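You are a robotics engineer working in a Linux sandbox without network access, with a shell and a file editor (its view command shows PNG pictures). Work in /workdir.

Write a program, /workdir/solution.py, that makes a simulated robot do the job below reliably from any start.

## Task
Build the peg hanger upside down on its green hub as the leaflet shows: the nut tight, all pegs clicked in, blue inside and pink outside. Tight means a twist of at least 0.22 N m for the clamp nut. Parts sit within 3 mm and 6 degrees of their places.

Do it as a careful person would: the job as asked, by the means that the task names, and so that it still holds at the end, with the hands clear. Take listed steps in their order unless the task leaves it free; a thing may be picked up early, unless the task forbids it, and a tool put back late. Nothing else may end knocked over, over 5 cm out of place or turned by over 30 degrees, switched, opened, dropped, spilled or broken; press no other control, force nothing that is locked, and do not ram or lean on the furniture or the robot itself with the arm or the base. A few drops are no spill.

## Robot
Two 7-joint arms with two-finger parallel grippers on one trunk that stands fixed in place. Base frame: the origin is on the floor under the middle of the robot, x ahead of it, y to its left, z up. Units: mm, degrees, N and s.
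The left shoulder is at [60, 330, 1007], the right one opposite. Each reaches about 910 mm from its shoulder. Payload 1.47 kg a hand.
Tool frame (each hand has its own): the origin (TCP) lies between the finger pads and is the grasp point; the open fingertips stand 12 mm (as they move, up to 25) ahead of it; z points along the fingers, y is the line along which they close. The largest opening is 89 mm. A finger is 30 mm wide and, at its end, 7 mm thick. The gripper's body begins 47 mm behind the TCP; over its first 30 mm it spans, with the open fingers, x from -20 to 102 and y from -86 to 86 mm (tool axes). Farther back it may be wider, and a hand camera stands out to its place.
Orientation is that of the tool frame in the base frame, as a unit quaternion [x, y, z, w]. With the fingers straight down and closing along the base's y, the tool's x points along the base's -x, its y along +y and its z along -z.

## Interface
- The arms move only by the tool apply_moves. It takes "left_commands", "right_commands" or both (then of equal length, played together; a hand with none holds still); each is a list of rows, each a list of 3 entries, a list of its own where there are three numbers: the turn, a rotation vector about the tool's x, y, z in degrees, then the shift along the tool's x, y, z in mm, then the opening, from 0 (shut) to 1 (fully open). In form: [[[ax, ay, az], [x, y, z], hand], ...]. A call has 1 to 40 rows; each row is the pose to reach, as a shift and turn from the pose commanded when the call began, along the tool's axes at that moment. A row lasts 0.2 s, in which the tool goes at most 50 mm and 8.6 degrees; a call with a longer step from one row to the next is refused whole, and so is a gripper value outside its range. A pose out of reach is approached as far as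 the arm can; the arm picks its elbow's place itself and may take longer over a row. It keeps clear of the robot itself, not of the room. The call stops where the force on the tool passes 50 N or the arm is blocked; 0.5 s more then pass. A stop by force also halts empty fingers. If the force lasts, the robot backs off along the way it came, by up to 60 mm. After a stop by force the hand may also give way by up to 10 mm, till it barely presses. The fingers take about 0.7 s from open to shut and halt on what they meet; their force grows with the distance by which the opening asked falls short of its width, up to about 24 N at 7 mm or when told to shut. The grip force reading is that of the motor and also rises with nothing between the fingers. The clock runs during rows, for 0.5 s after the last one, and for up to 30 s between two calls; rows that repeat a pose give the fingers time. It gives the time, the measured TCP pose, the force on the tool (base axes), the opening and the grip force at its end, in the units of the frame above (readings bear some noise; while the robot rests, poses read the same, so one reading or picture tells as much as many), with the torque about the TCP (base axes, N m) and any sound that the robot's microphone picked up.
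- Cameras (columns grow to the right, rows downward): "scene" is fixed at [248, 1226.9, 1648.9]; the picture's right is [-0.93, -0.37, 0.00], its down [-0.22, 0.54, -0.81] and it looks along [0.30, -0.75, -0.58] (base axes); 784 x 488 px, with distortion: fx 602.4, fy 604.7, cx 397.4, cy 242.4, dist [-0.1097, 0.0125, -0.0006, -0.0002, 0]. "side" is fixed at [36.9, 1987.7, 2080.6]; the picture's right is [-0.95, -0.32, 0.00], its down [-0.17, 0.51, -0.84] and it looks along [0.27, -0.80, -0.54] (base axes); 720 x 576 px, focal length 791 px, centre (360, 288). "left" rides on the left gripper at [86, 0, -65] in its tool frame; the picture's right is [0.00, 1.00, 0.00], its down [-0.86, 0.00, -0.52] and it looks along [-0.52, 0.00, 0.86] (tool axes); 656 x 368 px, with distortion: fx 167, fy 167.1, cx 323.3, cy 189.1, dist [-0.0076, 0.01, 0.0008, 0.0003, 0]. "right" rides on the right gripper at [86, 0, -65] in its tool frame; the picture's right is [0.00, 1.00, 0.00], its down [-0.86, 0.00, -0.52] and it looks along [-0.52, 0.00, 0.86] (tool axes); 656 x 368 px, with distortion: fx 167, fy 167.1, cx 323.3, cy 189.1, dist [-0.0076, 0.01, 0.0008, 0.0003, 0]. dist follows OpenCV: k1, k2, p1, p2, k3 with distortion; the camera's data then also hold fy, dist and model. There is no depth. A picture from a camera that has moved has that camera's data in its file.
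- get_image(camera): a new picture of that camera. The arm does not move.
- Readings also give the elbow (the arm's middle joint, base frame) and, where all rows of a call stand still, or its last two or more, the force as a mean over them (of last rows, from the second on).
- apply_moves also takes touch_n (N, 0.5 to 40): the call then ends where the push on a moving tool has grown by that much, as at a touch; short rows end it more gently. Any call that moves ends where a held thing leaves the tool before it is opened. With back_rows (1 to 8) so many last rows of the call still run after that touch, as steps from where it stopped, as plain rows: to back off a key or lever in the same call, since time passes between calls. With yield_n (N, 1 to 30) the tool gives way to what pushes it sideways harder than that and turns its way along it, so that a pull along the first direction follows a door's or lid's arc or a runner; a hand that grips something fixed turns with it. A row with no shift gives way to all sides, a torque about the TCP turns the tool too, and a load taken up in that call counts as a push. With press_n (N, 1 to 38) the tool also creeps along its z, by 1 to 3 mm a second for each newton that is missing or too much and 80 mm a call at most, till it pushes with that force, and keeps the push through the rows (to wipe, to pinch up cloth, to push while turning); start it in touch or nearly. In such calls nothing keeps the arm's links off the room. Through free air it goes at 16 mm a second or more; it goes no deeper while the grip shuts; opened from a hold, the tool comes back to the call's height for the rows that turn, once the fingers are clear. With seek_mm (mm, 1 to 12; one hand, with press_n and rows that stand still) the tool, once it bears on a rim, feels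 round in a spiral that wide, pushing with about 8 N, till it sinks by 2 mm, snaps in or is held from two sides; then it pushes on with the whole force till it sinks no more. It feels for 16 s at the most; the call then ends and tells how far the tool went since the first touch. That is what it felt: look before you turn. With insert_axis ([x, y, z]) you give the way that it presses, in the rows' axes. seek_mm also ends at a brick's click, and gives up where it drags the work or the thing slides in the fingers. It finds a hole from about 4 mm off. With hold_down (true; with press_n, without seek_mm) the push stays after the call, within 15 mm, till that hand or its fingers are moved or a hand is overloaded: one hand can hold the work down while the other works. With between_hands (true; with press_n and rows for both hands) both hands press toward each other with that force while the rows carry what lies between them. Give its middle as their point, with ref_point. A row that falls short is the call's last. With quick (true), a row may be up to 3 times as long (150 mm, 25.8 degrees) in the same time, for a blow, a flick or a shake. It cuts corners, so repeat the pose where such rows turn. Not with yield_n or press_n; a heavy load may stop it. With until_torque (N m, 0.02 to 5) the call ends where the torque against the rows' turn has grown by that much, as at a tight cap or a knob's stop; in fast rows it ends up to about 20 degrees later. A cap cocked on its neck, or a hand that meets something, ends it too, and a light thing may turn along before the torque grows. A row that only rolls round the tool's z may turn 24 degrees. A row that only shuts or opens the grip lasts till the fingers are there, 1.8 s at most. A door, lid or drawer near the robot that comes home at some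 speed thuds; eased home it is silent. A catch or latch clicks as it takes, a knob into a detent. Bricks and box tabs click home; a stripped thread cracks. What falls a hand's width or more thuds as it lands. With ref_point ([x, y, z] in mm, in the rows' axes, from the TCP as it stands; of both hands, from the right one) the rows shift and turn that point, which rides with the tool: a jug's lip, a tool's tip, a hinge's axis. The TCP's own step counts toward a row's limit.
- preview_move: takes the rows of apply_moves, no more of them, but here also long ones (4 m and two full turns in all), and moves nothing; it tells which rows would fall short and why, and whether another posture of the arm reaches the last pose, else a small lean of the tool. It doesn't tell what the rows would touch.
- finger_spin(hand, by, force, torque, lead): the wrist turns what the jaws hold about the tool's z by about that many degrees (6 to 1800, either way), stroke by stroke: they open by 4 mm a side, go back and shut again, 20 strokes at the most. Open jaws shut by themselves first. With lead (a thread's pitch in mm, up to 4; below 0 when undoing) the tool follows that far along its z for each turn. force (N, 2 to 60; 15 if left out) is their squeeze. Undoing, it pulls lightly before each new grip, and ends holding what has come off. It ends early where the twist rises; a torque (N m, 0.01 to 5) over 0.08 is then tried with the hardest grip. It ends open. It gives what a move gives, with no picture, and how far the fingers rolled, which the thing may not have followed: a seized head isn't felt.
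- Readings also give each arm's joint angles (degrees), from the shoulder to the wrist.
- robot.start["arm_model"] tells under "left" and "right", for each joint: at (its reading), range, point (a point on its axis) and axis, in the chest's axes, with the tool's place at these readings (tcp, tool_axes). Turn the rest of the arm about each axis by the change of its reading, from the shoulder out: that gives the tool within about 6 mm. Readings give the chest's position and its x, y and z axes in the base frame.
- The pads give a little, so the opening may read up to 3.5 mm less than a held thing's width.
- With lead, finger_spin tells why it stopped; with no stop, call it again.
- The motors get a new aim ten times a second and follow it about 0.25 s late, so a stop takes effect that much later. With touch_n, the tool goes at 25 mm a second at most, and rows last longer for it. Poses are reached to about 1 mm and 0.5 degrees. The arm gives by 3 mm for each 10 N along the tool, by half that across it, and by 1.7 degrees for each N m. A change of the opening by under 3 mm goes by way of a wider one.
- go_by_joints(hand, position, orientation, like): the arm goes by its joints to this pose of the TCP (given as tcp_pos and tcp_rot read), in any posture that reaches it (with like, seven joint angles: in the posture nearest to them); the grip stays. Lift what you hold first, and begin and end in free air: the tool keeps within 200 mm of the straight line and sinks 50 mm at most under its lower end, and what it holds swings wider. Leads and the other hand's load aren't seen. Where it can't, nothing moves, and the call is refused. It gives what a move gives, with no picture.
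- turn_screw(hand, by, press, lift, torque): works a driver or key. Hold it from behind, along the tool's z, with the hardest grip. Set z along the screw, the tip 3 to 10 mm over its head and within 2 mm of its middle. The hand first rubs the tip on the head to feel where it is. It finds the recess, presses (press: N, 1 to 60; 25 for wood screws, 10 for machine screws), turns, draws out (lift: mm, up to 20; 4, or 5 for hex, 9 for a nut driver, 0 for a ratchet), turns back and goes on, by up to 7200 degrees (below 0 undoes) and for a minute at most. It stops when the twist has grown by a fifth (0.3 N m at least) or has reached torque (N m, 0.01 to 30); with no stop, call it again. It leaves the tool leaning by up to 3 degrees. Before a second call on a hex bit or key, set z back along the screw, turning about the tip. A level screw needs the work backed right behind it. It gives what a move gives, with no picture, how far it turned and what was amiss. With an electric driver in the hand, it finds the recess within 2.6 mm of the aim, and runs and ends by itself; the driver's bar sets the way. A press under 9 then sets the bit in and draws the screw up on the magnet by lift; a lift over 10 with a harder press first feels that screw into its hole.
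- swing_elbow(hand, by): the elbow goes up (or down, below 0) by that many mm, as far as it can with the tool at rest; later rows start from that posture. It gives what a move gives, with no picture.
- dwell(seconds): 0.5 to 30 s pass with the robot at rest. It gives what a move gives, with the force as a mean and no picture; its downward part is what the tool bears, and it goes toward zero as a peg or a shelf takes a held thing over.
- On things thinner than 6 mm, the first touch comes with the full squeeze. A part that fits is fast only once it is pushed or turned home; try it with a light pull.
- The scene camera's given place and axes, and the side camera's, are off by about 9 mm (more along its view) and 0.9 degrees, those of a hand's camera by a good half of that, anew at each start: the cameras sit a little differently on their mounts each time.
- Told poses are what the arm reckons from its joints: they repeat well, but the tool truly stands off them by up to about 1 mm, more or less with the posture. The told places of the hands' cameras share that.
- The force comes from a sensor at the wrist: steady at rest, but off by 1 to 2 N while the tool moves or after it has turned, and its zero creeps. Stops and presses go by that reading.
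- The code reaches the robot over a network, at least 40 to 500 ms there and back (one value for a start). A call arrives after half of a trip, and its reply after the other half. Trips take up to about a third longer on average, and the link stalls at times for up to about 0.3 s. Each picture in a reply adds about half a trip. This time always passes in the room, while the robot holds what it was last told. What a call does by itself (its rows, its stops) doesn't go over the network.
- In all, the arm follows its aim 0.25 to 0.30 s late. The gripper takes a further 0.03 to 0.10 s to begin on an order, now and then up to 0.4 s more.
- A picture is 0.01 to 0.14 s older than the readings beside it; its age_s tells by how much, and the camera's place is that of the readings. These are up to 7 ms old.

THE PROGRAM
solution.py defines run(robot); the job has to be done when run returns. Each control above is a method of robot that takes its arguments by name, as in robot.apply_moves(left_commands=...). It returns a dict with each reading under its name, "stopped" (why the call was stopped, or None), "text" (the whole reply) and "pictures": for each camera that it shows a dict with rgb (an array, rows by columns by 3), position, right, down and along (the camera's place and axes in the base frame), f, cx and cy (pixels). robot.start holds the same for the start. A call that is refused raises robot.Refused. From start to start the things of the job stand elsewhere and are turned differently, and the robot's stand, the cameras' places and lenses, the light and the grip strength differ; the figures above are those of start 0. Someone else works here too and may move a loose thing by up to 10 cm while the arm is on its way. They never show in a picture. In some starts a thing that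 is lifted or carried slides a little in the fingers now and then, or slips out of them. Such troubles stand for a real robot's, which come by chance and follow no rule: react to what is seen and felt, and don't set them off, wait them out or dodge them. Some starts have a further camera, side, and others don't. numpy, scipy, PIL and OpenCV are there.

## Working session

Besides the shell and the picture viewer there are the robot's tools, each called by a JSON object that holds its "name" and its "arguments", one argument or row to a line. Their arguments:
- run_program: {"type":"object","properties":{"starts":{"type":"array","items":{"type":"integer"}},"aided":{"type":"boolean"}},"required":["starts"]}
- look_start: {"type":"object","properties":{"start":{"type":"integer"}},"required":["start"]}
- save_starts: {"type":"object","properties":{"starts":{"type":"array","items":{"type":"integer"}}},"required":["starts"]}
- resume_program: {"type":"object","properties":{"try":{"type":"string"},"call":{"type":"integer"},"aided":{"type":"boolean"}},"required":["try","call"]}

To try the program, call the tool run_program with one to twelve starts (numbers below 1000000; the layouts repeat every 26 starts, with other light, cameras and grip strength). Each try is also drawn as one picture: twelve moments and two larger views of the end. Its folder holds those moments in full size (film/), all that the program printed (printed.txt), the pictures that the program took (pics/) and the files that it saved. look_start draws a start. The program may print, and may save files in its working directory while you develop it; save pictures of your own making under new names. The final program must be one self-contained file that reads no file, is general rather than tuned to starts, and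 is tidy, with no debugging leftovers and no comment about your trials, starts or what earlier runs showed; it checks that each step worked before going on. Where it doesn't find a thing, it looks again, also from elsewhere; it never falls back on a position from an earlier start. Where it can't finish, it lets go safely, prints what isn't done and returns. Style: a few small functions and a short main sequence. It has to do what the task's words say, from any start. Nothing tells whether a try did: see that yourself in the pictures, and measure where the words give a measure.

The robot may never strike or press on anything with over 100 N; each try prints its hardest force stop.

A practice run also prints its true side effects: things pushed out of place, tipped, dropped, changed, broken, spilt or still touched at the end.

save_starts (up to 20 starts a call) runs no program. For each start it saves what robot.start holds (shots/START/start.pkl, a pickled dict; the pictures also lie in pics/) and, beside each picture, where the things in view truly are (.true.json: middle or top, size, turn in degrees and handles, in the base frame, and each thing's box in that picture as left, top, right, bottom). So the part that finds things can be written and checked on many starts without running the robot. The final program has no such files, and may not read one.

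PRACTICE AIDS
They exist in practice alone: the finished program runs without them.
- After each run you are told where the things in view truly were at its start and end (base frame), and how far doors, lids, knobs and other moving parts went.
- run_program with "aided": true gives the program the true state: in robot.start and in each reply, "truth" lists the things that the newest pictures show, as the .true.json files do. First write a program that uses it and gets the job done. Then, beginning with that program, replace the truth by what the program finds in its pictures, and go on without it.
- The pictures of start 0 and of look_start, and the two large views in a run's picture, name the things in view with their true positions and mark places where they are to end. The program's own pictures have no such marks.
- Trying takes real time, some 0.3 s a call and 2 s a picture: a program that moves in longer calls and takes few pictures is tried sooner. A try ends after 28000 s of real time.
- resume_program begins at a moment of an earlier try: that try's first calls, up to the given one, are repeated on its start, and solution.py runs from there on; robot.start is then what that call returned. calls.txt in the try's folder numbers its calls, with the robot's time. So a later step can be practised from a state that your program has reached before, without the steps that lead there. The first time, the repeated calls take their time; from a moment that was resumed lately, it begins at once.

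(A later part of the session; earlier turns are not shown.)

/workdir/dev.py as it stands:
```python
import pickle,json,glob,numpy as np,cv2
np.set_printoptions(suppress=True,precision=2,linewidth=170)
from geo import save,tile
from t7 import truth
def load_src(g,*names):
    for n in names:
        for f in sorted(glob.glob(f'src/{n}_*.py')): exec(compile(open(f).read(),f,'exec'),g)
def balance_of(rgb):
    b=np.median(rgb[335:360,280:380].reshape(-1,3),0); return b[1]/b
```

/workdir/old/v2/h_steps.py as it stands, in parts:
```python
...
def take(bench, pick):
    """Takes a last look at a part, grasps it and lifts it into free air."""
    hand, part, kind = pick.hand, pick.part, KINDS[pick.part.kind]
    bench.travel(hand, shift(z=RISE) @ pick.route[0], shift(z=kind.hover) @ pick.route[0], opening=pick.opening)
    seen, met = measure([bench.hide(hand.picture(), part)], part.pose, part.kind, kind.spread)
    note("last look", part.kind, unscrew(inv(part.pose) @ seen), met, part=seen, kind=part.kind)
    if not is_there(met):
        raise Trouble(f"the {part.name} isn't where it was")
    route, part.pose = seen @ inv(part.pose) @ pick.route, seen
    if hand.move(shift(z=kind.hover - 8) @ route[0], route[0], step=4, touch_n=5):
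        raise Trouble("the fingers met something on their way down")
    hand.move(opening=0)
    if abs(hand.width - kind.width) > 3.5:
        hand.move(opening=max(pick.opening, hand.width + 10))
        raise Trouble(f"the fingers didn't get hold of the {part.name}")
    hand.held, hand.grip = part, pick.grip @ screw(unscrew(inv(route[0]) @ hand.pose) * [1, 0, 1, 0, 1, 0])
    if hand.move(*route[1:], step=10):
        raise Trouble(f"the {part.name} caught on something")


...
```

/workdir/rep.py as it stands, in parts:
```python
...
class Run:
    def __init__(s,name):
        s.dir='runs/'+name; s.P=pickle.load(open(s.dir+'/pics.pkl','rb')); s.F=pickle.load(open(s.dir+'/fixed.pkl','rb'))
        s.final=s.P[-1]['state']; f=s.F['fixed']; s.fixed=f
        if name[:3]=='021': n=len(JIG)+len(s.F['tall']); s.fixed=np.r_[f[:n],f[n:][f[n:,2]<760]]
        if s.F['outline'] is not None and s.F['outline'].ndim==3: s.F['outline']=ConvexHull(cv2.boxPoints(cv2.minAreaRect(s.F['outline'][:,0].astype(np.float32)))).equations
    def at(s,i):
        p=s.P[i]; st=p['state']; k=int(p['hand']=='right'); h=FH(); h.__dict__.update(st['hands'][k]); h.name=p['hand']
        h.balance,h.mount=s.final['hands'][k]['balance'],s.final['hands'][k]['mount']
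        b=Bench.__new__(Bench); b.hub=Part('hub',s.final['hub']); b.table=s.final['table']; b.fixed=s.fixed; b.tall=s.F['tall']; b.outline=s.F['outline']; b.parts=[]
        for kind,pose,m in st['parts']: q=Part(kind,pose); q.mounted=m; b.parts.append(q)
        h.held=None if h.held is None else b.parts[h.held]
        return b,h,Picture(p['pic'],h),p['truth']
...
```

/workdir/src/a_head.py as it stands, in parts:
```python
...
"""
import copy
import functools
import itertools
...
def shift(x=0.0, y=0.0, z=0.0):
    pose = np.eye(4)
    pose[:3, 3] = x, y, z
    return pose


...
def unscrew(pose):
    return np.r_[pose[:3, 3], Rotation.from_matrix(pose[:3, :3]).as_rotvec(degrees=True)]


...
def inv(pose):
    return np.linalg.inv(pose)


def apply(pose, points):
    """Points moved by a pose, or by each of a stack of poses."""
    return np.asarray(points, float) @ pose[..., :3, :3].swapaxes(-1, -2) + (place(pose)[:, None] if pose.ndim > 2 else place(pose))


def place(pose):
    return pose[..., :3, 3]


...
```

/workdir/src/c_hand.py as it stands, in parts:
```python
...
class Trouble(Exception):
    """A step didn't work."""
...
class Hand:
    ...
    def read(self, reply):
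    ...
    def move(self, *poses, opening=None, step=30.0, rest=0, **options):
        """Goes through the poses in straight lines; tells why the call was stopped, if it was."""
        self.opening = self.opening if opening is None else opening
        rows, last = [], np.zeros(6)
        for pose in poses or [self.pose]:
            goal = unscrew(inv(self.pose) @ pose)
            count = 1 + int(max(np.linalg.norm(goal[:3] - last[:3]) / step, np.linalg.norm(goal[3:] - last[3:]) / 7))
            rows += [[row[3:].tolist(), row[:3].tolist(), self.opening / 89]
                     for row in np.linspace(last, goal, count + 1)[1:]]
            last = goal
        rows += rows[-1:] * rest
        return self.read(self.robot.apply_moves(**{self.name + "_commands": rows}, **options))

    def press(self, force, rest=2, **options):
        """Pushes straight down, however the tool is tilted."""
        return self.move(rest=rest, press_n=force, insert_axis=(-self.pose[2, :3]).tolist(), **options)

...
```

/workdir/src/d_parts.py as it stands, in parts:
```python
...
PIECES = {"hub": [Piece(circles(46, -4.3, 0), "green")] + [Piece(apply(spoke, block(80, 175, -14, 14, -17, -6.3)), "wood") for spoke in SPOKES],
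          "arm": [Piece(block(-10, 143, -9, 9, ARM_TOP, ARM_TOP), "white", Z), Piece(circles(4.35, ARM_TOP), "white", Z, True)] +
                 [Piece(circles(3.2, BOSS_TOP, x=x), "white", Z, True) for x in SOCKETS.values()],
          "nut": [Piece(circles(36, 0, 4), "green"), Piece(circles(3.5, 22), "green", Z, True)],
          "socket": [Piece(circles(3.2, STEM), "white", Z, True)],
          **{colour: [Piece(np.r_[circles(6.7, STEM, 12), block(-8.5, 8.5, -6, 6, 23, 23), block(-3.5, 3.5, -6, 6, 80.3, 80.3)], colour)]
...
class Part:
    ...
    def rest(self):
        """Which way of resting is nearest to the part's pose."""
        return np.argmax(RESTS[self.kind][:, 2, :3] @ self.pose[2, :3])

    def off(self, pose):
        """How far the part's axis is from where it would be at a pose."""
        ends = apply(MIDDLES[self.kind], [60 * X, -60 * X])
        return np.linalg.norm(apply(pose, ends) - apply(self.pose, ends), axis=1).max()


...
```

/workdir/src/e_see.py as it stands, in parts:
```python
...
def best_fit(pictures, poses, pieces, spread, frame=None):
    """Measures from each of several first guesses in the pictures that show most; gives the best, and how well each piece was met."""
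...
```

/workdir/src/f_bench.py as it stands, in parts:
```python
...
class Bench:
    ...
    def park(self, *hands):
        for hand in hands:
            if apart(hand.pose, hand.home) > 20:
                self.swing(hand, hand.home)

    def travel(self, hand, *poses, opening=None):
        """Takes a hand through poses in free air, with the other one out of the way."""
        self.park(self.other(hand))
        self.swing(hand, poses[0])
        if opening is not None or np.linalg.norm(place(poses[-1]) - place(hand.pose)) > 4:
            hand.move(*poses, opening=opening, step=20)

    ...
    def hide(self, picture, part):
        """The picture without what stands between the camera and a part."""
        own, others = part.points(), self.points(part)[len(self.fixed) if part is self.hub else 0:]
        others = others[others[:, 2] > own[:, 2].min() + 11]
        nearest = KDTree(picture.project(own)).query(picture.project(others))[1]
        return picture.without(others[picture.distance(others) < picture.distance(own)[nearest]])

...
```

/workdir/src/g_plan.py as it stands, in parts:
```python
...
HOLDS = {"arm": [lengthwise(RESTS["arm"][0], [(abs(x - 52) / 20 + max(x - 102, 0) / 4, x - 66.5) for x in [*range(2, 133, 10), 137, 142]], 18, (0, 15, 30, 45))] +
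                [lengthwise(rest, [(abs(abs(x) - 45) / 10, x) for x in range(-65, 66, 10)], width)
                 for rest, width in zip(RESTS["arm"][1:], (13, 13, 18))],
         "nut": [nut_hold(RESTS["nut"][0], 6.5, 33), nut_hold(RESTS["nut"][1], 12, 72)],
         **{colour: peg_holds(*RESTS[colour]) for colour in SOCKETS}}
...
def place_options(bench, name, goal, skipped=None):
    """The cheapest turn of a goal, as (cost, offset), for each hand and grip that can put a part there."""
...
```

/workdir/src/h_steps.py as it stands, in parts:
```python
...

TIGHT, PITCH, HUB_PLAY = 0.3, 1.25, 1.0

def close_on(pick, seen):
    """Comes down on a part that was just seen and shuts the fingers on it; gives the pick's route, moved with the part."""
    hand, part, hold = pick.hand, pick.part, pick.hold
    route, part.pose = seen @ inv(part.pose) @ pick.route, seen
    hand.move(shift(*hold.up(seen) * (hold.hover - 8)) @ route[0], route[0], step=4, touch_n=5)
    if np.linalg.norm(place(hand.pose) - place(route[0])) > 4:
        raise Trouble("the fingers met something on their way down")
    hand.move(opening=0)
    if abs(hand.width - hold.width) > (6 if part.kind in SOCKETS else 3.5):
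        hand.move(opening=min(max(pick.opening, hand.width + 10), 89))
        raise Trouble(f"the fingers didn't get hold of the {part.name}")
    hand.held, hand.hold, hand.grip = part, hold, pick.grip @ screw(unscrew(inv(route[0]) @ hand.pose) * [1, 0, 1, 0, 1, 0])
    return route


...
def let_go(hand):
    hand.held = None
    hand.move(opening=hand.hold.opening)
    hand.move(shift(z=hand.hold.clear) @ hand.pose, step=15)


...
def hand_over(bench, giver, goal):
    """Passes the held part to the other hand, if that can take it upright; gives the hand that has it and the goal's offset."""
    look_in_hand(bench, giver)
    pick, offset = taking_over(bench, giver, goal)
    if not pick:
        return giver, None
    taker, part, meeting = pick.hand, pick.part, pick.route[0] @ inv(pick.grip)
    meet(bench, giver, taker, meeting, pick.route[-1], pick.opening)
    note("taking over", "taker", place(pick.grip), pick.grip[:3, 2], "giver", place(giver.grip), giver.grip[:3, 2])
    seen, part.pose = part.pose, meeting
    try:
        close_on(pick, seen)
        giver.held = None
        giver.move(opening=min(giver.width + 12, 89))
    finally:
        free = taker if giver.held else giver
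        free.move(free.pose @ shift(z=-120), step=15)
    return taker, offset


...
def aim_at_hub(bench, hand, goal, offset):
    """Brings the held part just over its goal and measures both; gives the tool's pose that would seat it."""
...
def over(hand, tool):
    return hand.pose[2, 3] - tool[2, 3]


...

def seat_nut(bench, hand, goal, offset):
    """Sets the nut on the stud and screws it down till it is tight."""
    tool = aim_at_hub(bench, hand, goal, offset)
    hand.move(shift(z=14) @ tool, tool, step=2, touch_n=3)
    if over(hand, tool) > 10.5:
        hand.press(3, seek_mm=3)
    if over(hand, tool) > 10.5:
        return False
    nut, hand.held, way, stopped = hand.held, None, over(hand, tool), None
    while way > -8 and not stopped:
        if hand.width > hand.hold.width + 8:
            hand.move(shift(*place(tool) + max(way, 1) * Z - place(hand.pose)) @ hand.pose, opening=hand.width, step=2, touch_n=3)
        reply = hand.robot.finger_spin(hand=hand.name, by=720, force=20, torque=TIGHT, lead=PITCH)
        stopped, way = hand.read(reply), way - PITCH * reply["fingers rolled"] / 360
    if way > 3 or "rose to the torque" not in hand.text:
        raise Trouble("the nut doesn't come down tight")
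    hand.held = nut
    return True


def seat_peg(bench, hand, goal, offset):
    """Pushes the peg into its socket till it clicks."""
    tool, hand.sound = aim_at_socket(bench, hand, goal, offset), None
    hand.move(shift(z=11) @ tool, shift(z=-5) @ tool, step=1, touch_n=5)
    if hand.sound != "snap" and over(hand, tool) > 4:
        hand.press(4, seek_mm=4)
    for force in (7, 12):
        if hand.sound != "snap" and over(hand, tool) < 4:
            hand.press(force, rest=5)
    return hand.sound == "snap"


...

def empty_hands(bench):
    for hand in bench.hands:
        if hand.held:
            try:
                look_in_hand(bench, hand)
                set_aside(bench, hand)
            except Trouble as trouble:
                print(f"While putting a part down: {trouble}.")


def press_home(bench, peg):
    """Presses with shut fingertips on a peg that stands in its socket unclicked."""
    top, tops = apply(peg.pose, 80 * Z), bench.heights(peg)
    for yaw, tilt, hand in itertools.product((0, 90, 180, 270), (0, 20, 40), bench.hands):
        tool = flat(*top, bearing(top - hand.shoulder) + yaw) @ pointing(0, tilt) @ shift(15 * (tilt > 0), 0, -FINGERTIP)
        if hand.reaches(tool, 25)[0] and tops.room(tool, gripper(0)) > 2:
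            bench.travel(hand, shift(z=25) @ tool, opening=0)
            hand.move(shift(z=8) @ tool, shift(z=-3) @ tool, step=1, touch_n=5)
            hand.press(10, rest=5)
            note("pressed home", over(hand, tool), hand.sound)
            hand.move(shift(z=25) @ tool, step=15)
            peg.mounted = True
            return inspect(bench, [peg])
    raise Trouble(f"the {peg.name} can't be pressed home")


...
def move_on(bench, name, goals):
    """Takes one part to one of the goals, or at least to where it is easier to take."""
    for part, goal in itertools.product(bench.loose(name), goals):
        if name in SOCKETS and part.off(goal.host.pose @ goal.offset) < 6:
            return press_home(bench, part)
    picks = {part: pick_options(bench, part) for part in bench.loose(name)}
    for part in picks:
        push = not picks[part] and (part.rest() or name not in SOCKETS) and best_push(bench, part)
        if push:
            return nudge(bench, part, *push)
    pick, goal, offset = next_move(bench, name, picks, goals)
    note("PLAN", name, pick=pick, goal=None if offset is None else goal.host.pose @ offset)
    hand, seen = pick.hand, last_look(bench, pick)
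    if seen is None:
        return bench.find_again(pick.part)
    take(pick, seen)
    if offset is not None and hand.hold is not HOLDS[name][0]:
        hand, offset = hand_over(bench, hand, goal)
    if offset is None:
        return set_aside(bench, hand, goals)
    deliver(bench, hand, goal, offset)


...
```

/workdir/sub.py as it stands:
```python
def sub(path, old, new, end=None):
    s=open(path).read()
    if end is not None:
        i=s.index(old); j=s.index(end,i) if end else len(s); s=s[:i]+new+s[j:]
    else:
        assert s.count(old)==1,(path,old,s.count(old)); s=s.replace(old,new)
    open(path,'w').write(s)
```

```bash
cd /workdir; export OMP_NUM_THREADS=1; sed -n 657,700p runs/034_start60/trace.txt | cut -c1-260; grep -h "in hand nut" runs/0[23]*/trace.txt | cut -c1-80 | sort | uniq -c | sort -rn | head -150 | awk '{print}' | awk '{printf "%s |", $0} NR%3==0{print ""}' | sed 's/# in hand nut ERR//g; s/  */ /g'
```

```text
   # PLAN nut rest 0 cost 0 left at [ 432.1 -118.   720.4] grip [0.  0.  6.5] tilt 0 side 0 slant [  0.   0. -15.] exit [0. 0. 0.] goal [542.5  50.5 805.9   0. ]
585 1101.7 go_by r   [429.7, -447.7, 965.0] F [0.3, 0.6, 0.8] w 88.9 ['JOINTS [6.0, -0.0, -6.0, 0.0, -0.0, -0.0, 0.0]'] cpu 5.2
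586 1103.9 go_by r   [329.7, -520.3, 1056.6] F [0.9, 0.4, 1.5] w 88.9  
587 1106.7 go_by l   [529.4, 268.4, 979.1] F [-0.3, 0.1, 0.2] w 88.9 ['JOINTS [-5.0, -0.0, 5.0, 0.0, 0.0, 0.0, 0.0]'] 
588 1109.5 go_by l   [432.6, -116.7, 831.3] F [-0.1, 0.2, -0.1] w 88.9  
589 1112.2 apply l 4r  [431.4, -119.3, 782.9] F [-0.2, 0.1, 0.0] w 46.5  
590 pic left 119 
   # last look nut [0.29, 0.69, 0.0, 0.0, 0.0, 0.0] [0.83, 0.56] False ERR [-0.6  0.7  0.4] yaw -122.0 tilt 0
591 1115.6 apply l 9r {'touch_n': 5} [432.3, -117.7, 750.7] F [-0.1, -0.3, 0.0] w 46.5  
592 1117.2 apply l 1r  [432.4, -117.4, 750.9] F [0.4, -0.1, 0.1] w 33.2  
593 1120.2 apply l 10r  [431.8, -117.1, 830.7] F [0.0, 0.1, -0.2] w 33.2  
594 1121.8 apply l 2r  [432.5, -117.1, 875.6] F [0.0, 0.3, -0.2] w 33.2  
595 1124.2 go_by l   [542.9, 50.4, 876.1] F [-0.2, -0.2, -0.2] w 32.9  
596 1126.6 apply l 3r  [542.6, 50.4, 853.2] F [-0.2, 0.0, 0.0] w 32.5  
597 pic left 120 
   # in hand nut ERR [-0.5  0.4  4.7] yaw -144.0 tilt 0
   # host [0.1, -0.24, 0.0, 0.0, 0.0, -0.0] [[0.24, 0.0, 0.0, 0.0, 0.0, 0.03]]
598 1129.2 apply l 10r {'touch_n': 3} [542.4, 50.1, 849.0] F [-0.4, 0.1, 0.4] w 32.5 ['stopped in row 5 (left hand): TOUCH'] 
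599 1146.8 apply l 3r {'press_n': 3, 'seek_mm': 3} [541.9, 50.6, 849.0] F [-0.2, -0.5, 3.4] w 32.5 ['the left tool went since the first touch: [-0.5, 0.4, 0.0]'] 
600 1148.2 apply l 2r  [541.1, 51.5, 866.0] F [-0.2, 0.0, -1.8] w 32.5  
601 1149.8 apply l 1r  [541.6, 50.6, 881.0] F [-0.2, 0.3, -1.9] w 32.5  
602 1151.7 go_by l   [536.1, 193.7, 864.6] F [0.4, 0.2, -0.5] w 0.0 ['stopped (left hand): the held thing left the tool', 'JOINTS [6.0, -0.0, -0.0, -0.0, -3.0, -4.0, 6.0]'] 
   # TROUBLE a part slipped out of the fingers
603 1153.5 apply l 3r  [536.4, 196.3, 923.4] F [-0.2, -0.1, -0.1] w 0.0  
604 1155.3 go_by l   [509.1, 221.0, 915.5] F [-0.2, -0.2, -0.3] w 0.0  
605 1157.2 go_by l   [440.9, 221.2, 924.5] F [0.0, 0.4, -0.2] w 0.0  
606 1158.4 apply l 1r  [440.9, 221.3, 910.5] F [-0.6, 0.2, 0.2] w 88.9  
607 pic left 121 
608 1160.3 apply l 1r  [441.3, 220.7, 917.5] F [-0.3, -0.3, -0.2] w 88.9  
609 1162.5 go_by l   [422.4, 190.0, 865.2] F [0.1, -0.3, 0.2] w 88.9  
610 1164.7 go_by l   [426.3, 229.4, 857.3] F [-0.4, -0.2, -0.1] w 88.9 ['JOINTS [-4.0, 0.0, 4.0, -0.0, 0.0, -0.0, -0.0]'] 
611 1166.8 go_by l   [469.8, 280.1, 917.6] F [-0.2, -0.2, -0.5] w 88.9 ['JOINTS [-8.0, 0.0, 8.0, -0.0, -0.0, 1.0, 0.0]'] 
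612 1168.6 apply l 4r  [469.2, 281.1, 856.4] F [0.0, -0.5, -0.3] w 88.9  
613 pic left 122 
614 1171.7 go_by l   [442.5, 300.5, 855.1] F [-0.3, -0.2, -0.7] w 88.9  
615 1173.9 go_by l   [453.2, 317.3, 891.2] F [-0.1, 0.0, -0.2] w 88.9  
616 1176.1 go_by l   [472.4, 376.2, 960.5] F [-0.3, -0.1, 0.1] w 88.9  
617 pic left 123 
618 1178.8 go_by l   [463.1, 430.5, 905.3] F [-0.2, -0.4, 0.1] w 88.9  
619 1180.9 go_by l   [462.0, 450.8, 870.8] F [-0.3, 0.0, -0.3] w 88.9 ['JOINTS [10.0, 0.0, -10.0, -0.0, 1.0, 0.0, -1.0]'] 
620 1182.9 go_by l   [486.1, 472.7, 866.8] F [-0.3, -0.1, -0.3] w 88.9  
621 pic left 124 
622 1185.8 go_by l   [415.3, 487.6, 964.7] F [-0.1, 0.3, -0.2] w 88.9  
623 1188.0 go_by l   [329.7, 519.6, 1057.1] F [-0.3, -0.2, -0.3] w 88.9  
 1 [0.9 0.3 0.6] yaw -90.3 tilt 1 | 1 [0.5 0.2 0.5] yaw 86.1 tilt 0 | 1 [0.4 0.9 1. ] yaw -90.8 tilt 0 |
 1 [0.4 0.8 0.5] yaw -91.0 tilt 0 | 1 [0.4 0.7 0.7] yaw 88.2 tilt 0 | 1 [0.2 0.7 0.9] yaw -93.1 tilt 0 |
 1 [0.1 0. 0.8] yaw -37.0 tilt 0 | 1 [-2.7 0.6 -0.1] yaw -24.5 tilt 0 | 1 [-1.8 -0.7 0.8] yaw 81.0 tilt 0 |
 1 [-1.7 -0.2 -0.6] yaw -81.8 tilt 0 | 1 [-1.6 -0.8 0.7] yaw 80.7 tilt 0 | 1 [-1.6 0.1 1. ] yaw -25.2 tilt 0 |
 1 [-1.2 -0.3 0.5] yaw -79.1 tilt 1 | 1 [-1.2 -0.2 -0.5] yaw -154.0 tilt 0 | 1 [-1.2 0.3 0.5] yaw 33.1 tilt 0 |
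 1 [-1.1 0.4 0.3] yaw 74.0 tilt 0 | 1 [-1. 0.6 -0.6] yaw 116.8 tilt 0 | 1 [-0.9 -0.4 -0.2] yaw -47.1 tilt 0 |
 1 [-0.9 0.6 0.5] yaw 33.1 tilt 1 | 1 [-0.9 0.3 0.6] yaw 0.8 tilt 0 | 1 [-0.8 -0.9 0.8] yaw 0.9 tilt 0 |
 1 [-0.8 -0.1 1.2] yaw 114.0 tilt 0 | 1 [-0.8 0.3 0.2] yaw -82.0 tilt 0 | 1 [-0.7 -0.8 -0.5] yaw -46.0 tilt 0 |
 1 [-0.7 0.7 -0. ] yaw 16.1 tilt 0 | 1 [-0.7 0.4 0.1] yaw 28.9 tilt 0 | 1 [-0.7 0.1 0.7] yaw -27.3 tilt 0 |
 1 [-0.6 1.2 -0.1] yaw 32.1 tilt 0 | 1 [-0.5 -0.5 1.4] yaw -47.5 tilt 0 | 1 [-0.5 0.5 0.4] yaw -92.9 tilt 0 |
 1 [-0.5 0.4 4.7] yaw -144.0 tilt 0 | 1 [-0.5 0.4 0.3] yaw 29.3 tilt 0 | 1 [-0.5 0.3 -0.1] yaw 143.0 tilt 0 |
 1 [-0.5 0.1 -1.2] yaw 142.9 tilt 0 | 1 [-0.5 0. 0.7] yaw -108.0 tilt 0 | 1 [-0.4 0.8 1. ] yaw -93.3 tilt 0 |
 1 [-0.4 0.2 0.2] yaw -36.1 tilt 0 | 1 [-0.3 0.5 1.1] yaw -36.8 tilt 0 | 1 [-0.3 0.4 -0.1] yaw -90.4 tilt 0 |
 1 [-0.3 0.3 0.7] yaw -36.7 tilt 0 | 1 [-0.3 0.1 0.4] yaw 0.1 tilt 0 | 1 [-0.2 -0.9 0.4] yaw 86.0 tilt 0 |
 1 [-0.2 0.2 0.3] yaw -87.0 tilt 0 | 1 [-0.1 -0.9 0.3] yaw 122.4 tilt 1 | 1 [-0.1 -0.2 0.9] yaw -107.1 tilt 0 |
 1 [-0.1 -0.1 -0.3] yaw 144.9 tilt 0 | 1 [-0. -0.2 -0.1] yaw -154.9 tilt 0 | 1 [-0. 0. 0.2] yaw 161.8 tilt 0 |
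 1 [ 1.3 -0.9 0.9] yaw 74.8 tilt 0 | 1 [ 1.1 -0.1 -0.5] yaw -94.0 tilt 2 | 1 [ 1. -1.2 0.5] yaw 76.3 tilt 0 |
 1 [ 0.8 0.8 -0.1] yaw -107.1 tilt 0 | 1 [ 0.7 -1. 0.9] yaw -26.2 tilt 1 | 1 [ 0.6 0.4 -0. ] yaw 32.0 tilt 0 |
 1 [ 0.5 -0.8 0.6] yaw 121.7 tilt 1 | 1 [ 0.5 -0.1 -0.1] yaw -27.0 tilt 0 | 1 [ 0.4 -0. 0.4] yaw -108.1 tilt 1 |
 1 [ 0.3 -0.1 0.6] yaw -93.1 tilt 0 | 1 [ 0.2 -0.4 4.6] yaw -79.9 tilt 1 | 1 [ 0.1 -1.7 -0.2] yaw 117.9 tilt 0 |
 1 [ 0.1 -0.6 0.5] yaw 161.0 tilt 1 | 1 [ 0.1 -0.5 1.2] yaw 114.9 tilt 0 | 1 [ 0.1 -0.2 -0.1] yaw 0.9 tilt 0 |
 1 [ 0.1 0.9 -1.1] yaw -94.7 tilt 0 | 1 [ 0. -0.3 0.2] yaw -47.0 tilt 0 |
```

```bash
cd /workdir; export OMP_NUM_THREADS=1; f=$(grep -l "in hand nut ERR \[ 0.2 -0.4  4.6" runs/0[23]*/trace.txt); echo $f; grep -A14 "in hand nut ERR \[ 0.2 -0.4  4.6" $f | cut -c1-250
cat > t80.py <<'E'
from rep import *
import glob,re,os
for f in sorted(glob.glob('runs/03[0-4]*/trace.txt')):
    L=open(f).read().split('\n'); idx=[int(L[i-1].split()[3]) for i,l in enumerate(L) if 'in hand nut' in l and ' pic ' in L[i-1]]
    if not idx or not os.path.exists(f.replace('trace.txt','pics.pkl')): continue
    try: r=Run(f.split('/')[1])
    except Exception as e: continue
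    for i in idx:
        b,h,p,T=r.at(i); part=h.held
        if part is None or part.rest(): continue
        pads=h.pose@shift(z=15); t=[t for t in T if 'nut' in t['name']]
        guesses=[shift(z=-w)@part.pose for w in (0,4)]
        seen,met=best_fit([b.hide(p,part)],guesses,PIECES['nut'],(2,1,3,0,2,0),pads)
        e=lambda q:(apply(q,(0,0,11))-t[0]['centre']).round(1) if t else None
        print(f.split('/')[1],i,unscrew(inv(pads)@seen@inv(part.pose)@pads).round(1),met.round(2),e(part.pose),e(seen),t[0]['tilt'] if t else '')
E
python t80.py
```

```text
runs/027_start7/trace.txt
   # in hand nut ERR [ 0.2 -0.4  4.6] yaw -79.9 tilt 1
324 564.0 apply l 14r {'touch_n': 3} [580.7, 182.5, 759.5] F [0.0, 0.0, 0.2] w 33.6 ['stopped in row 10 (left hand): TOUCH'] 
325 565.1 apply l 1r  [580.7, 182.5, 759.5] F [-0.2, 0.1, 0.4] w 45.6  
326 566.3 apply l 2r  [580.6, 182.5, 776.4] F [0.1, 0.0, 0.2] w 45.6  
   # PLAN nut left at [572.8 180.3 720.2] grip [0.  0.  6.5] tilt 0 side 0 slant [ 0.  0. -0.] exit [0. 0. 0.] goal [692.8   0.3 805.7   0. ]
327 568.2 go_by l   [573.2, 180.3, 830.7] F [0.1, -0.1, 0.2] w 45.6  
328 569.8 apply l 4r  [572.6, 180.4, 782.6] F [-0.2, 0.0, 0.5] w 45.6  
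329 pic left 64 
   # last look nut [-1.82, 0.25, 0.0, 0.0, 0.0, 0.0] [0.77, 0.56] ERR [0.6 0.7 0.2] yaw -79.0 tilt 0
330 572.9 apply l 9r {'touch_n': 5} [574.4, 180.9, 751.2] F [0.1, -0.4, 0.2] w 45.6  
331 574.6 apply l 1r  [574.2, 180.8, 751.3] F [0.2, -0.2, 0.1] w 33.2  
332 577.4 apply l 10r  [574.7, 181.0, 830.5] F [-0.1, -0.1, -0.1] w 33.2  
333 578.8 apply l 2r  [574.6, 181.7, 875.3] F [0.1, -0.1, -0.2] w 33.2  
334 580.7 go_by l   [627.8, 135.3, 885.2] F [-0.4, -0.4, -0.4] w 33.2  
335 582.6 go_by l   [665.3, 89.6, 887.7] F [-0.5, -0.4, -1.0] w 33.2  
032_start0 81 [ 0.8 -1.2 -0.7  0.  -3.2  0. ] [0.22 0.06] [-0.7 -0.8 -0.5] [-0.2  0.4  0.1] 0
032_start1 45 [ 1.8 -0.4 -2.   0.  -3.3 -0. ] [0.29 0.  ] [-0.3  0.3  0.7] [1.2 0.7 2.6] 0
032_start11 63 [ 0.5 -0.3 -0.8 -0.  -3.7 -0. ] [0.2  0.75] [-0.5  0.3 -0.1] [-0.2  0.6  0.8] 0
032_start12 89 [ 0.8 -0.5 -1.6  0.  -1.  -0. ] [0.19 0.  ] [ 0.  -0.3  0.2] [0.7 0.2 1.8] 0
032_start16 84 [ 0.4 -0.7 -1.   0.  -3.4  0. ] [0.24 0.38] [ 0.5 -0.1 -0.1] [0.6 0.6 0.8] 0
032_start2 54 [ 1.3 -0.1 -1.3  0.   0.5  0. ] [0.17 0.  ] [-2.7  0.6 -0.1] [-1.3  0.7  1.2] 0
032_start20 66 [ 0.5  0.7 -0.4 -0.  -4.1  0. ] [0.28 0.88] [ 1.  -1.2  0.5] [ 1.2 -1.9  0.9] 0
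032_start22 63 [ 0.8  1.  -1.1 -0.  -3.5 -0. ] [0.21 0.38] [-0.1 -0.1 -0.3] [ 0.4 -1.2  0.8] 0
032_start23 45 [ 1.7  0.7  0.   0.   0.7 -0. ] [0.49 0.44] [ 1.1 -0.1 -0.5] [-0.5  0.   0.6] 2
032_start23 47 [-0.5  0.1 -2.4  0.  -0.2  0. ] [0.19 0.  ] [ 0.1  0.9 -1.1] [-0.4  0.8  1.4] 0
032_start7 55 [-0.9  0.  -1.   0.   1.2 -0. ] [0.6 0.5] [-0.8  0.3  0.2] [0.1 0.6 0.8] 0
032_start7 57 [ 2.5  0.1 -2.4 -0.  -6.1 -0. ] [0.28 0.62] [-1.7 -0.2 -0.6] [ 0.3 -0.3  1.9] 0
032_start9 45 [ 0.7 -0.4 -1.7 -0.   0.8  0. ] [0.58 0.5 ] [0.2 0.7 0.9] [-0.1  1.1  2.7] 0
032_start9 47 [ 0.9 -0.2 -1.1  0.  -2.5 -0. ] [0.32 0.69] [-0.4  0.8  1. ] [0.3 1.1 2.1] 0
033_start55 63 [ 1.1 -0.1 -1.1  0.  -5.  -0. ] [0.23 0.  ] [-0.6  1.2 -0.1] [0.2 1.3 1. ] 0
033_start56 45 [ 0.8 -0.1 -0.4 -0.  -3.7  0. ] [0.24 0.31] [-0.8 -0.9  0.8] [-0.2 -0.8  1.2] 0
033_start58 63 [ 1.  -0.1  0.1  0.  -1.4  0. ] [0.54 0.44] [ 0.1 -0.6  0.5] [-0.4 -0.9  0.8] 1
033_start60 121 [ 1.3 -0.1 -2.   0.  -2.6  0. ] [0.26 0.25] [-0.7  0.4  0.1] [0.4 0.5 2.1] 0
033_start63 81 [ 1.6 -0.3 -2.3  0.  -4.7  0. ] [0.26 0.62] [-0.5  0.1 -1.2] [0.8 0.3 1.1] 0
033_start64 68 [ 1.1  0.1 -0.8 -0.  -4.2  0. ] [0.31 0.06] [-0.5 -0.5  1.4] [ 0.4 -0.6  2.2] 0
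033_start65 85 [ 1.4  0.4 -1.  -0.  -4.7 -0. ] [0.51 1.  ] [ 0.1 -1.7 -0.2] [ 0.6 -0.8  0.8] 0
033_start65 87 [ 1.5  0.4 -2.  -0.  -4.3 -0. ] [0.28 0.44] [-1.   0.6 -0.6] [0.2 0.2 1.3] 0
033_start68 72 [ 0.8  0.1 -1.8  0.  -3.1 -0. ] [0.23 0.  ] [ 0.7 -1.   0.9] [ 1.3 -1.1  2.7] 1
033_start69 63 [ 0.4  0.6 -2.  -0.   1.  -0. ] [0.57 0.44] [ 0.8  0.8 -0.1] [1.2 0.3 2. ] 0
033_start69 65 [ 1.   1.  -0.2  0.  -5.   0. ] [0.32 0.19] [-0.1 -0.2  0.9] [ 0.5 -1.2  1.2] 0
033_start73 108 [ 1.3 -0.4 -0.8 -0.  -4.1 -0. ] [0.18 0.25] [-1.6 -0.8  0.7] [-0.7 -0.4  1.5] 0
033_start75 63 [ 0.7 -0.2 -0.5  0.   1.4  0. ] [0.5 0.5] [-0.3  0.4 -0.1] [-0.7  0.   0.9] 0
033_start77 56 [ 2.  -0.8 -1.9 -0.  -3.  -0. ] [0.27 0.  ] [-1.2 -0.2 -0.5] [0.6 0.5 1.4] 0
034_start58 69 [ 0.1  0.6 -1.8  0.   1.2 -0. ] [0.53 0.44] [-0.   0.   0.2] [ 0.4 -0.7  2. ] 0
034_start58 101 [ 1.3  0.4 -2.9 -0.  -1.8 -0. ] [0.56 0.38] [-0.1 -0.9  0.3] [0.6 0.2 3.2] 1
034_start58 103 [ 0.8  0.4 -0.7  0.  -3.2 -0. ] [0.22 0.25] [ 0.5 -0.8  0.6] [ 1.  -1.1  1.3] 1
034_start60 120 [ 1.2 -0.4  4.3 -0.  -2.1  0. ] [0.22 0.31] [-0.5  0.4  4.7] [0.5 0.8 0.4] 0
034_start75 72 [ 1.6 -0.2 -0.6 -0.   1.   0. ] [0.6  0.44] [0.4 0.9 1. ] [-0.8  0.3  2.4] 0
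034_start75 83 [ 1.2 -0.1 -0.5  0.  -3.7  0. ] [0.26 0.31] [-1.1  0.4  0.3] [-0.2  0.5  0.9] 0
034_start78 81 [ 1.6  0.2 -2.3  0.  -6.  -0. ] [0.27 0.  ] [0.1 0.  0.8] [ 1.2 -0.2  3. ] 0
034_start79 45 [ 1.3 -0.3 -1.2 -0.  -3.6 -0. ] [0.21 0.  ] [-0.3  0.5  1.1] [0.7 0.8 2.3] 0
034_start85 116 [ 1.3  0.1 -1.4 -0.  -1.   0. ] [0.25 0.19] [-0.7  0.7 -0. ] [0.5 0.7 1.4] 0
034_start88 81 [ 1.5  0.6 -1.6  0.  -3.4  0. ] [0.3 0. ] [-1.2  0.3  0.5] [ 0.  -0.3  2.1] 0
```

```bash
cd /workdir; export OMP_NUM_THREADS=1; mkdir -p old/v3c; cp src/*.py old/v3c/; cat > tmp/ed.py <<'E'
import sys; sys.path.insert(0,'/workdir')
from sub import sub
H='src/h_steps.py'
sub(H,'TIGHT, PITCH, HUB_PLAY = 0.3, 1.25, 1.0','TIGHT, PITCH, THREAD, HUB_PLAY = 0.3, 1.25, 8.3, 1.0')
sub(H,'def seat_nut(bench','''def screw_down(hand, tool, way):
    """Screws the nut, which has so many mm to go, down till it is tight; tool is the hand's pose by then."""
    stopped = None
    while way > -8 and not stopped:
        if hand.width > hand.hold.width + 8:
            hand.move(shift(*place(tool) + max(way, 1) * Z - place(hand.pose)) @ hand.pose, opening=hand.width, step=2, touch_n=3)
        if over(hand, tool) > THREAD + 2.5:
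            raise Trouble("the nut isn't on its thread")
        reply = hand.robot.finger_spin(hand=hand.name, by=720, force=20, torque=TIGHT, lead=PITCH)
        stopped, way = hand.read(reply), way - PITCH * reply["fingers rolled"] / 360
    if way > 3 or "rose to the torque" not in hand.text:
        raise Trouble("the nut doesn't come down tight")


def seat_nut(bench, hand, goal, offset):
    """Sets the nut on the stud and screws it down; it isn't lifted off again, as the hub would come with it."""
    tool = aim_at_hub(bench, hand, goal, offset)
    hand.move(shift(z=14) @ tool, tool, step=2, touch_n=3)
    if over(hand, tool) > THREAD + 2:
        hand.press(3, seek_mm=3)
    hand.held = None
    if over(hand, tool) > THREAD + 2:
        hand.move(opening=hand.hold.opening)
    screw_down(hand, tool, min(over(hand, tool), THREAD))
    return True


''',end='def seat_peg(')
sub(H,'def press_home(bench, peg):','''def tighten(bench, nut, goal):
    """Screws down a nut that was left loose on the stud."""
    options = place_options(bench, "nut", goal, nut)
    if not options:
        raise Trouble("the nut can't be reached on the stud")
    (hand, i), (_, offset) = min(options.items(), key=lambda way: way[1][0])
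    hand.hold, seat = HOLDS["nut"][0], goal.host.pose @ offset
    bench.travel(hand, shift(z=35) @ seat @ hand.hold.grips[i], opening=hand.hold.opening)
    screw_down(hand, seat @ hand.hold.grips[i], min(nut.pose[2, 3] - seat[2, 3], THREAD))
    nut.pose, nut.mounted = seat, True
    let_go(hand)


def press_home(bench, peg):''')
sub(H,'''            return press_home(bench, part)
''','''            return press_home(bench, part)
        if name == "nut" and part.off(goal.host.pose @ goal.offset) < THREAD + 4:
            return tighten(bench, part, goal)
''')
sub(H,'''        empty_hands(bench)
    bench.park(*bench.hands)''','''        empty_hands(bench)
    for hand in bench.hands:
        with contextlib.suppress(Trouble, robot.Refused):
            bench.park(hand)''')
sub('src/a_head.py','import copy\n','import contextlib\nimport copy\n')
sub('src/c_hand.py','self.opening = self.opening if opening is None else opening','self.opening = self.opening if opening is None else min(opening, 89)')
sub(H,'opening=min(max(pick.opening, hand.width + 10), 89)','opening=max(pick.opening, hand.width + 10)')
sub(H,'opening=min(giver.width + 12, 89)','opening=giver.width + 12')
E
python tmp/ed.py; grep -B1 -A12 "finger" runs/034_start79/trace.txt | grep -A6 -B3 "finge " | cut -c1-330 | head -30; cat t22.py; cat t78.py; cat t79.py; cat t59.py
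```

```text
242 378.8 apply l 9r {'touch_n': 3} [642.9, 50.3, 845.1] F [-0.3, 0.3, 0.2] w 32.5 ['stopped in row 7 (left hand): TOUCH'] 
243 421.2 finge l  {'by': 720, 'force': 20, 'torque': 0.3, 'lead': 1.25} [644.4, 50.1, 844.1] F [-0.1, 0.0, -1.9] w 48.3 ['fingers rolled: 720.0', 'strokes: 5'] 
244 422.2 apply l 2r {'touch_n': 3} [642.7, 50.8, 842.4] F [-0.3, -0.1, 0.0] w 48.3  
245 473.5 finge l  {'by': 720, 'force': 20, 'torque': 0.3, 'lead': 1.25} [643.0, 49.5, 842.5] F [-0.4, 0.0, 0.0] w 48.3 ['fingers rolled: 720.0', 'strokes: 5'] 
246 474.5 apply l 2r {'touch_n': 3} [642.3, 50.5, 840.6] F [0.0, -0.1, 0.0] w 48.3  
247 525.0 finge l  {'by': 720, 'force': 20, 'torque': 0.3, 'lead': 1.25} [642.6, 50.1, 840.6] F [0.2, 0.0, 0.1] w 48.3 ['fingers rolled: 720.0', 'strokes: 5'] 
248 526.0 apply l 2r {'touch_n': 3} [642.1, 51.0, 837.1] F [-0.3, -0.2, -0.2] w 48.3  
249 547.0 finge l  {'by': 720, 'force': 20, 'torque': 0.3, 'lead': 1.25} [643.0, 50.6, 837.8] F [0.3, -0.2, 1.7] w 48.3 ['fingers rolled: 10.0', 'strokes: 2', 'stopped: the twist at the wrist rose to the torque asked for'] 
250 548.4 apply l 1r  [643.0, 50.5, 837.8] F [0.2, -0.2, 1.6] w 45.5  
251 549.4 apply l 2r  [642.5, 50.5, 854.8] F [0.3, -0.3, 1.6] w 45.5  
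252 pic left 46 
253 550.6 apply l 1r  [642.9, 50.8, 885.2] F [0.0, -0.1, 2.0] w 45.5  
254 552.3 go_by l   [639.6, 72.1, 875.5] F [0.3, -0.3, 1.0] w 45.5  
255 553.9 go_by l   [644.0, 90.2, 879.2] F [0.0, -0.4, 0.7] w 45.5  
# offline dry run of the planner on true layouts
from dev import *
load_src(globals(),'a','b','c','d','e','e2','f','g')
import time,sys
COL='blue blue pink blue blue blue pink pink pink pink'.split()  # by (x, y): near first, right row first
COL=['blue','blue','pink','pink','blue','blue','blue','pink','pink','pink']
def bench_of(s):
    class R: start=pickle.load(open(f'shots/{s}/start.pkl','rb'))
    R.start.setdefault('stopped',None); R.start.setdefault('text','')
    b=Bench(R); th,h=truth(s); hub=flat(h[0]+.5,h[1],793.5); b.hub,b.table=Part('hub',hub),720.
    for t in th:
        c=t['centre']
        if t['name']=='hanger arm': b.parts.append(Part('arm',flat(c[0],c[1],720,t['yaw'])@shift(-66.5)))
        if t['name']=='clamp nut': b.parts.append(Part('nut',flat(c[0],c[1],720)))
    pg=sorted({tuple(t['centre'][:2]) for t in th if t['name']=='swivel peg'}); rc=place(hub)[:2]-[14.5,315]
    for k,(dx,dy) in enumerate(itertools.product(range(-96,97,48),(-30,30))): b.parts.append(Part(COL[k],flat(rc[0]+dx,rc[1]+dy,727)))
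    pad=solid((-24,24,-24,24,0,16))
    b.fixed=np.concatenate([apply(hub,JIG)]+[pad+[*place(p.pose)[:2],720] for p in b.parts if p.kind in SOCKETS])
    x,y=place(hub)[:2]; b.outline=ConvexHull([[x-220,y-620],[x+450,y-620],[x+450,y+680],[x-220,y+680]]).equations; b.tall=np.zeros((0,3)); b.holes=[p.pose for p in b.parts if p.kind in SOCKETS]
    return b
def goals_of(b,name):
    if name=='arm': return [Goal(b.hub,k@shift(PIN_RADIUS),[(0,0)]) for k in SPOKES]
    if name=='nut': return [Goal(b.hub,shift(z=12),[(abs(y)/90,y) for y in range(-180,180,15)])]
    return [Goal(p,shift(SOCKETS[name],0,5.5),[(abs(y)/3,y+h) for y in both_ways(0,20,45,70) for h in(0,180)]) for p in b.parts if p.kind=='arm']
def desc(pick):
    k=pick.hold; g=pick.grip; f=g@shift(z=k.back); tilt=np.degrees(np.arccos(np.clip(-(k.rest@g)[2,2],-1,1)))
    d=unscrew(pick.route[0]@inv(pick.part.pose@g))[3:]; ex=apart(pick.route[1],pick.route[2])
    return f"{pick.hand.name[0]}{f[0 if pick.part.kind=='arm' else 2,3]:.0f}"+(f"t{tilt:.0f}" if tilt>1 else '')+(f"w{d[2]:.0f}" if abs(d[2])>5 and pick.part.kind!='nut' else '')+(f"r{np.hypot(*d[:2]):.0f}" if np.hypot(*d[:2])>1 else '')+(f"x{ex:.0f}" if ex else '')
if __name__=='__main__':
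  for s in map(int,sys.argv[1:]):
    b=bench_of(s); t=time.time(); line=f'{s} {place(b.hub.pose)[:2].round()}'
    for name in COUNTS:
        goals=goals_of(b,name); line+=' |'
        for _ in range(9):
            if not goals: break
            pk={p:pick_options(b,p) for p in b.loose(name)}
            if not all(pk.values()): line+=' BLOCKED'
            try: pick,goal,off=next_move(b,name,pk,goals)
            except Trouble as e: line+=' FAIL'; break
            line+=' '+desc(pick); h=pick.hand
            if off is None:
                h.held,h.hold,h.grip,h.pose=pick.part,pick.hold,pick.grip,pick.route[-1]; pick.part.pose=h.pose@inv(h.grip); p=free_spot(b,h,goals); h.held=None
                if p is None: line+='NOSPOT'; break
                pick.part.pose=p; line+=f'>{(place(p)-place(b.hub.pose))[:2].round()}'
            else:
                pick.part.pose=goal.host.pose@off; pick.part.mounted=True; goals=[g for g in goals if g is not goal]
                y=abs((bearing(off[:3,0])+90)%180-90)
                if name in SOCKETS and y>1: line+=f'y{y:.0f}'
    print(line,f'{time.time()-t:.0f}s',flush=True)
from t22 import *
def mk(s,kind,c,yaw,rest):
    b=bench_of(s); arms=b.loose('arm')
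    n=4 if kind=='arm' else 5
    part=b.loose(kind)[-1]; part.pose=flat(c[0],c[1],720,yaw)@RESTS[kind][rest]
    k=[0,1,2,4,3]
    for j,a in enumerate(arms[:n]): a.pose=b.hub.pose@SPOKES[k[j]]@shift(PIN_RADIUS); a.mounted=True
    return b,part
if __name__=='__main__':
  for args in ((12,'arm',(726,115),85,0),(12,'arm',(733,113),76,0),(5,'nut',(556,210),0,1)):
    b,part=mk(*args); print(args,len(pick_options(b,part)))
    tops, own, shape = b.heights(part), Heights(part.points(), b.table - 9), SHAPES[part.kind][::3]
    tall = ndimage.gaussian_filter(np.float32(tops.tops > b.table + 45), 25)
    crowding = lambda pose: np.quantile(tall[tops.cells(apply(pose, shape))], 0.2)
    rubs = lambda pose: tops.hits(apply(shift(z=2) @ pose, shape)).mean()
    for point,way,pose in pushes(part):
        r=push_route(b,tops,own,point,way)
        if r: print((point-place(b.hub.pose))[:2].round(),way[:2].round(),'crowd',round(crowding(pose)/crowding(part.pose),2),'rub',round(max(rubs(pose),rubs((pose+part.pose)/2)),2),'picks',len(pick_options(b,Part(part.kind,pose),part)),'tilt',round(np.degrees(np.arccos(-r[1][0][2,2]))),flush=True)
from t78 import *
rng=np.random.default_rng(0)
for s,c,yaw in ((12,(733,113),76),(12,(726,115),85)):
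  for n in (0,4):
    out=[]
    for k in range(5):
        b,part=mk(s,'arm',c+rng.normal(0,1,2),yaw+rng.normal(0,.5),0)
        if not n: b.parts=[p for p in b.parts if not p.mounted]
        pk=pick_options(b,part); r=not pk and best_push(b,part)
        out.append(desc(min(pk.values(),key=lambda p:p.cost))+f'/{len(pk)}' if pk else f"push{np.degrees(np.arccos(-r[1][0][2,2])):.0f}:{(place(r[1][2])-place(r[1][1]))[:2].round()}" if r else 'STUCK')
    print(s,c,n,out,flush=True)
# nudge planner dry run: real drop places + random ones; predicted outcomes with noise
from t22 import *
from t50 import case
rng=np.random.default_rng(int(sys.argv[2])); N=int(sys.argv[3]); ok=bad=0
for s in range(N):
    s=int(rng.integers(26)); kind=rng.choice(sys.argv[1].split()); b,part,goals=case(s,kind,rng); t=time.time()
    if b.from_edge(part.middle())<10: continue
    line=f'{s} {kind} r{part.rest()} {(part.middle()-place(b.hub.pose))[:2].round().astype(int).tolist()} y{bearing((part.pose@MIDDLES[kind])[:3,0]):.0f}'
    for k in range(5):
        picks=pick_options(b,part)
        if picks: line+=f' PICK {min(p.cost for p in picks.values()):.0f}'; break
        r=best_push(b,part)
        if not r: line+=' STUCK'; break
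        hand,route,pose=r; line+=f' |{hand.name[0]} t{np.degrees(np.arcsin(route[0][2,0])):.0f}'
        part.pose=pose; part.pose=about(shift(*part.middle()),flat(*rng.normal(0,4,2),0,rng.normal(0,8)))@pose
        line+=f'>{(part.middle()-place(b.hub.pose))[:2].round().astype(int).tolist()}'
    good='PICK' in line; ok+=good; bad+=not good
    if k or not good: print(line,f'{time.time()-t:.0f}s',flush=True)
print(ok,bad)
```

```bash
cd /workdir; export OMP_NUM_THREADS=1; (python t22.py 0 1 2 3 4 5 6 7 8 9 10 11 12 > tmp/p1.txt 2>&1 &  python t22.py 13 14 15 16 17 18 19 20 21 22 23 24 25 > tmp/p2.txt 2>&1; wait); cat tmp/p1.txt tmp/p2.txt
```

```text
0 [642. 100.] | l102x20 l52 l52 l52 l52 | l6 | l54t16 l54 r54 r54 r54 | l54t24 l54t8 r54 r54 r54 18s
1 [642.  50.] | l52x20 l45t12 l49t12 l52 l52 | l6 | r54t24 l54t8 r54 r54 r54 | l54t48 l54t24 r54 r54 r54 25s
2 [542.   0.] | l82 l52 l52 l52 l52 | l6 | r54 r54 r54 r54 r54 | r54t8 r54t8 r54 r54 r54 14s
3 [442.  50.] | l52r5x20 l72 r52 l52 l55t12 | l6 | l54 l54 r54 l54 r54 | l54 l54 l54 r54 r54 16s
4 [642.   0.] | l59t12 r62 l47t24 l52 l47t24 | l6 | r54t16 r54t16 r54 r54 r54 | r54t32 r54t32 r54 r54 r54 13s
5 [542. 100.] | l52 l52x20 l52 l52 l52 | l6 | l54 l54 r54 l54 r54 | l54 l54 r54 r54 r54 33s
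6 [492.   0.] | l89t12x20 l52 l52 l52 l52 | l6 | r54 l54 r54 r54 r54 | r54 r54 r54 r54 r54 22s
7 [692.   0.] | l52 l52r10 l57t24 l42t48w34r3 l57t24 | l12t20x20>[-120.  180.] l6 | r54t32 r54t32 r54 r54 r54 | r72t48 r72t48 r54t8 r54 r54 17s
8 [542.  50.] | l52 l62 l52 l52 l52 | l6 | r54 l54 r54 r54 r54 | r54t16 r54 l54 r54 r54 14s
9 [642. 150.] | l52 l52 l52 l52 l52 | l14t30>[-120.  180.] l6 | r54t24 l54t8 l54 l54 r54 | l54t24 r54t16 l54t8 l54 r54 16s
10 [592. -50.] | l45t12x20 r69t12 l47t24 l52 l52 | l6 | r54 r54 r54 r54 r54 | r54t16 r54t8 r54 r54 r54 17s
11 [692.   0.] | l102r10x119 l49t12 l77t24 l60t36w-30 l52 | r6 | r54t32 r54t32 r54 r54 r54 | r72t48 r72t48 r54t8 r54 r54 17s
12 [642.  50.] | l134t12w-29r5x39 l55t12x40 l52 l52 l52 | l6 | r54t24 l54t8 r54 r54 r54 | l54t48 l54t24 r54 r54 r54 24s
13 [642. 150.] | l52 l52 l52 l52 l52 | r6>[-120. -180.] l6 | r54t24 l54t8 l54 l54 r54 | l54t24 r54t16 l54t8 l54 r54 17s
14 [642. -50.] | r52 l57t24 l52 l52 l52 | l12t20>[-120.  180.] l6 | r54t8 r54t8 r54 r54 r54 | r54t24 r54t24 r54 r54 r54 14s
15 [642. -50.] | l57t24x20 r89t12 l52 l52 l55t12 | r6 | r54t8 r54t8 r54 r54 r54 | r54t24 r54t24 r54 r54 r54 14s
16 [642.  50.] | l131t58x40 l42 l52 l52 l52 | l6 | r54t24 l54t8 r54 r54 r54 | l54t48 l54t24 r54 r54 r54 15s
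17 [592.   0.] | l62 l52 l52 l52 l52 | r12t20>[-120. -180.] l6 | r54t8 r54t8 r54 r54 r54 | r54t16 r54t16 r54 r54 r54 16s
18 [592. 150.] | l52 l52 l52 l52 l49t12 | l6 | l54 l54 r54 l54 r54 | l54t8 l54 l54 r54 r54 13s
19 [542.   0.] | l72 l52 l42 l52 l52 | r9t10>[-120. -180.] l6 | r54 r54 r54 r54 r54 | r54t8 r54t8 r54 r54 r54 17s
20 [692. 100.] | l72 l72x40 l55t12 l44t36w-33r4 l55t12 | l6 | r54t16y20 l62t32 l54t24 l54t8 r54 | r54t24y20 r54t16y20 l62t40 l54t24 r54 24s
21 [442.  50.] | l40t36 l52 l52 l52 l52 | l6 | l54 l54 r54 l54 r54 | l54 l54 l54 r54 r54 14s
22 [692. -50.] | r57t24 l42x40 l47t24 r57t24 l52 | r6 | r54t24 r54t24 r54 r54 r54 | r62t40 r54t32 r54t8 r54 r54 17s
23 [642.  50.] | l52r5 l42 l52 l52 l52 | l16t40x20>[-120.  180.] l6 | r54t24 l54t8 r54 r54 r54 | l54t48 l54t24 r54 r54 r54 16s
24 [642.   0.] | l52 l55t12 l55t12 l52 l52 | r6 | r54t16 r54t16 r54 r54 r54 | r54t32 r54t32 r54 r54 r54 14s
25 [692.   0.] | l62r5x40 l15t12x60>[-68. 285.] r89t12 l52 l52 l57t24 | r6 | r54t32 r54t32 r54 r54 r54 | r72t48 r72t48 r54t8 r54 r54 24s
```

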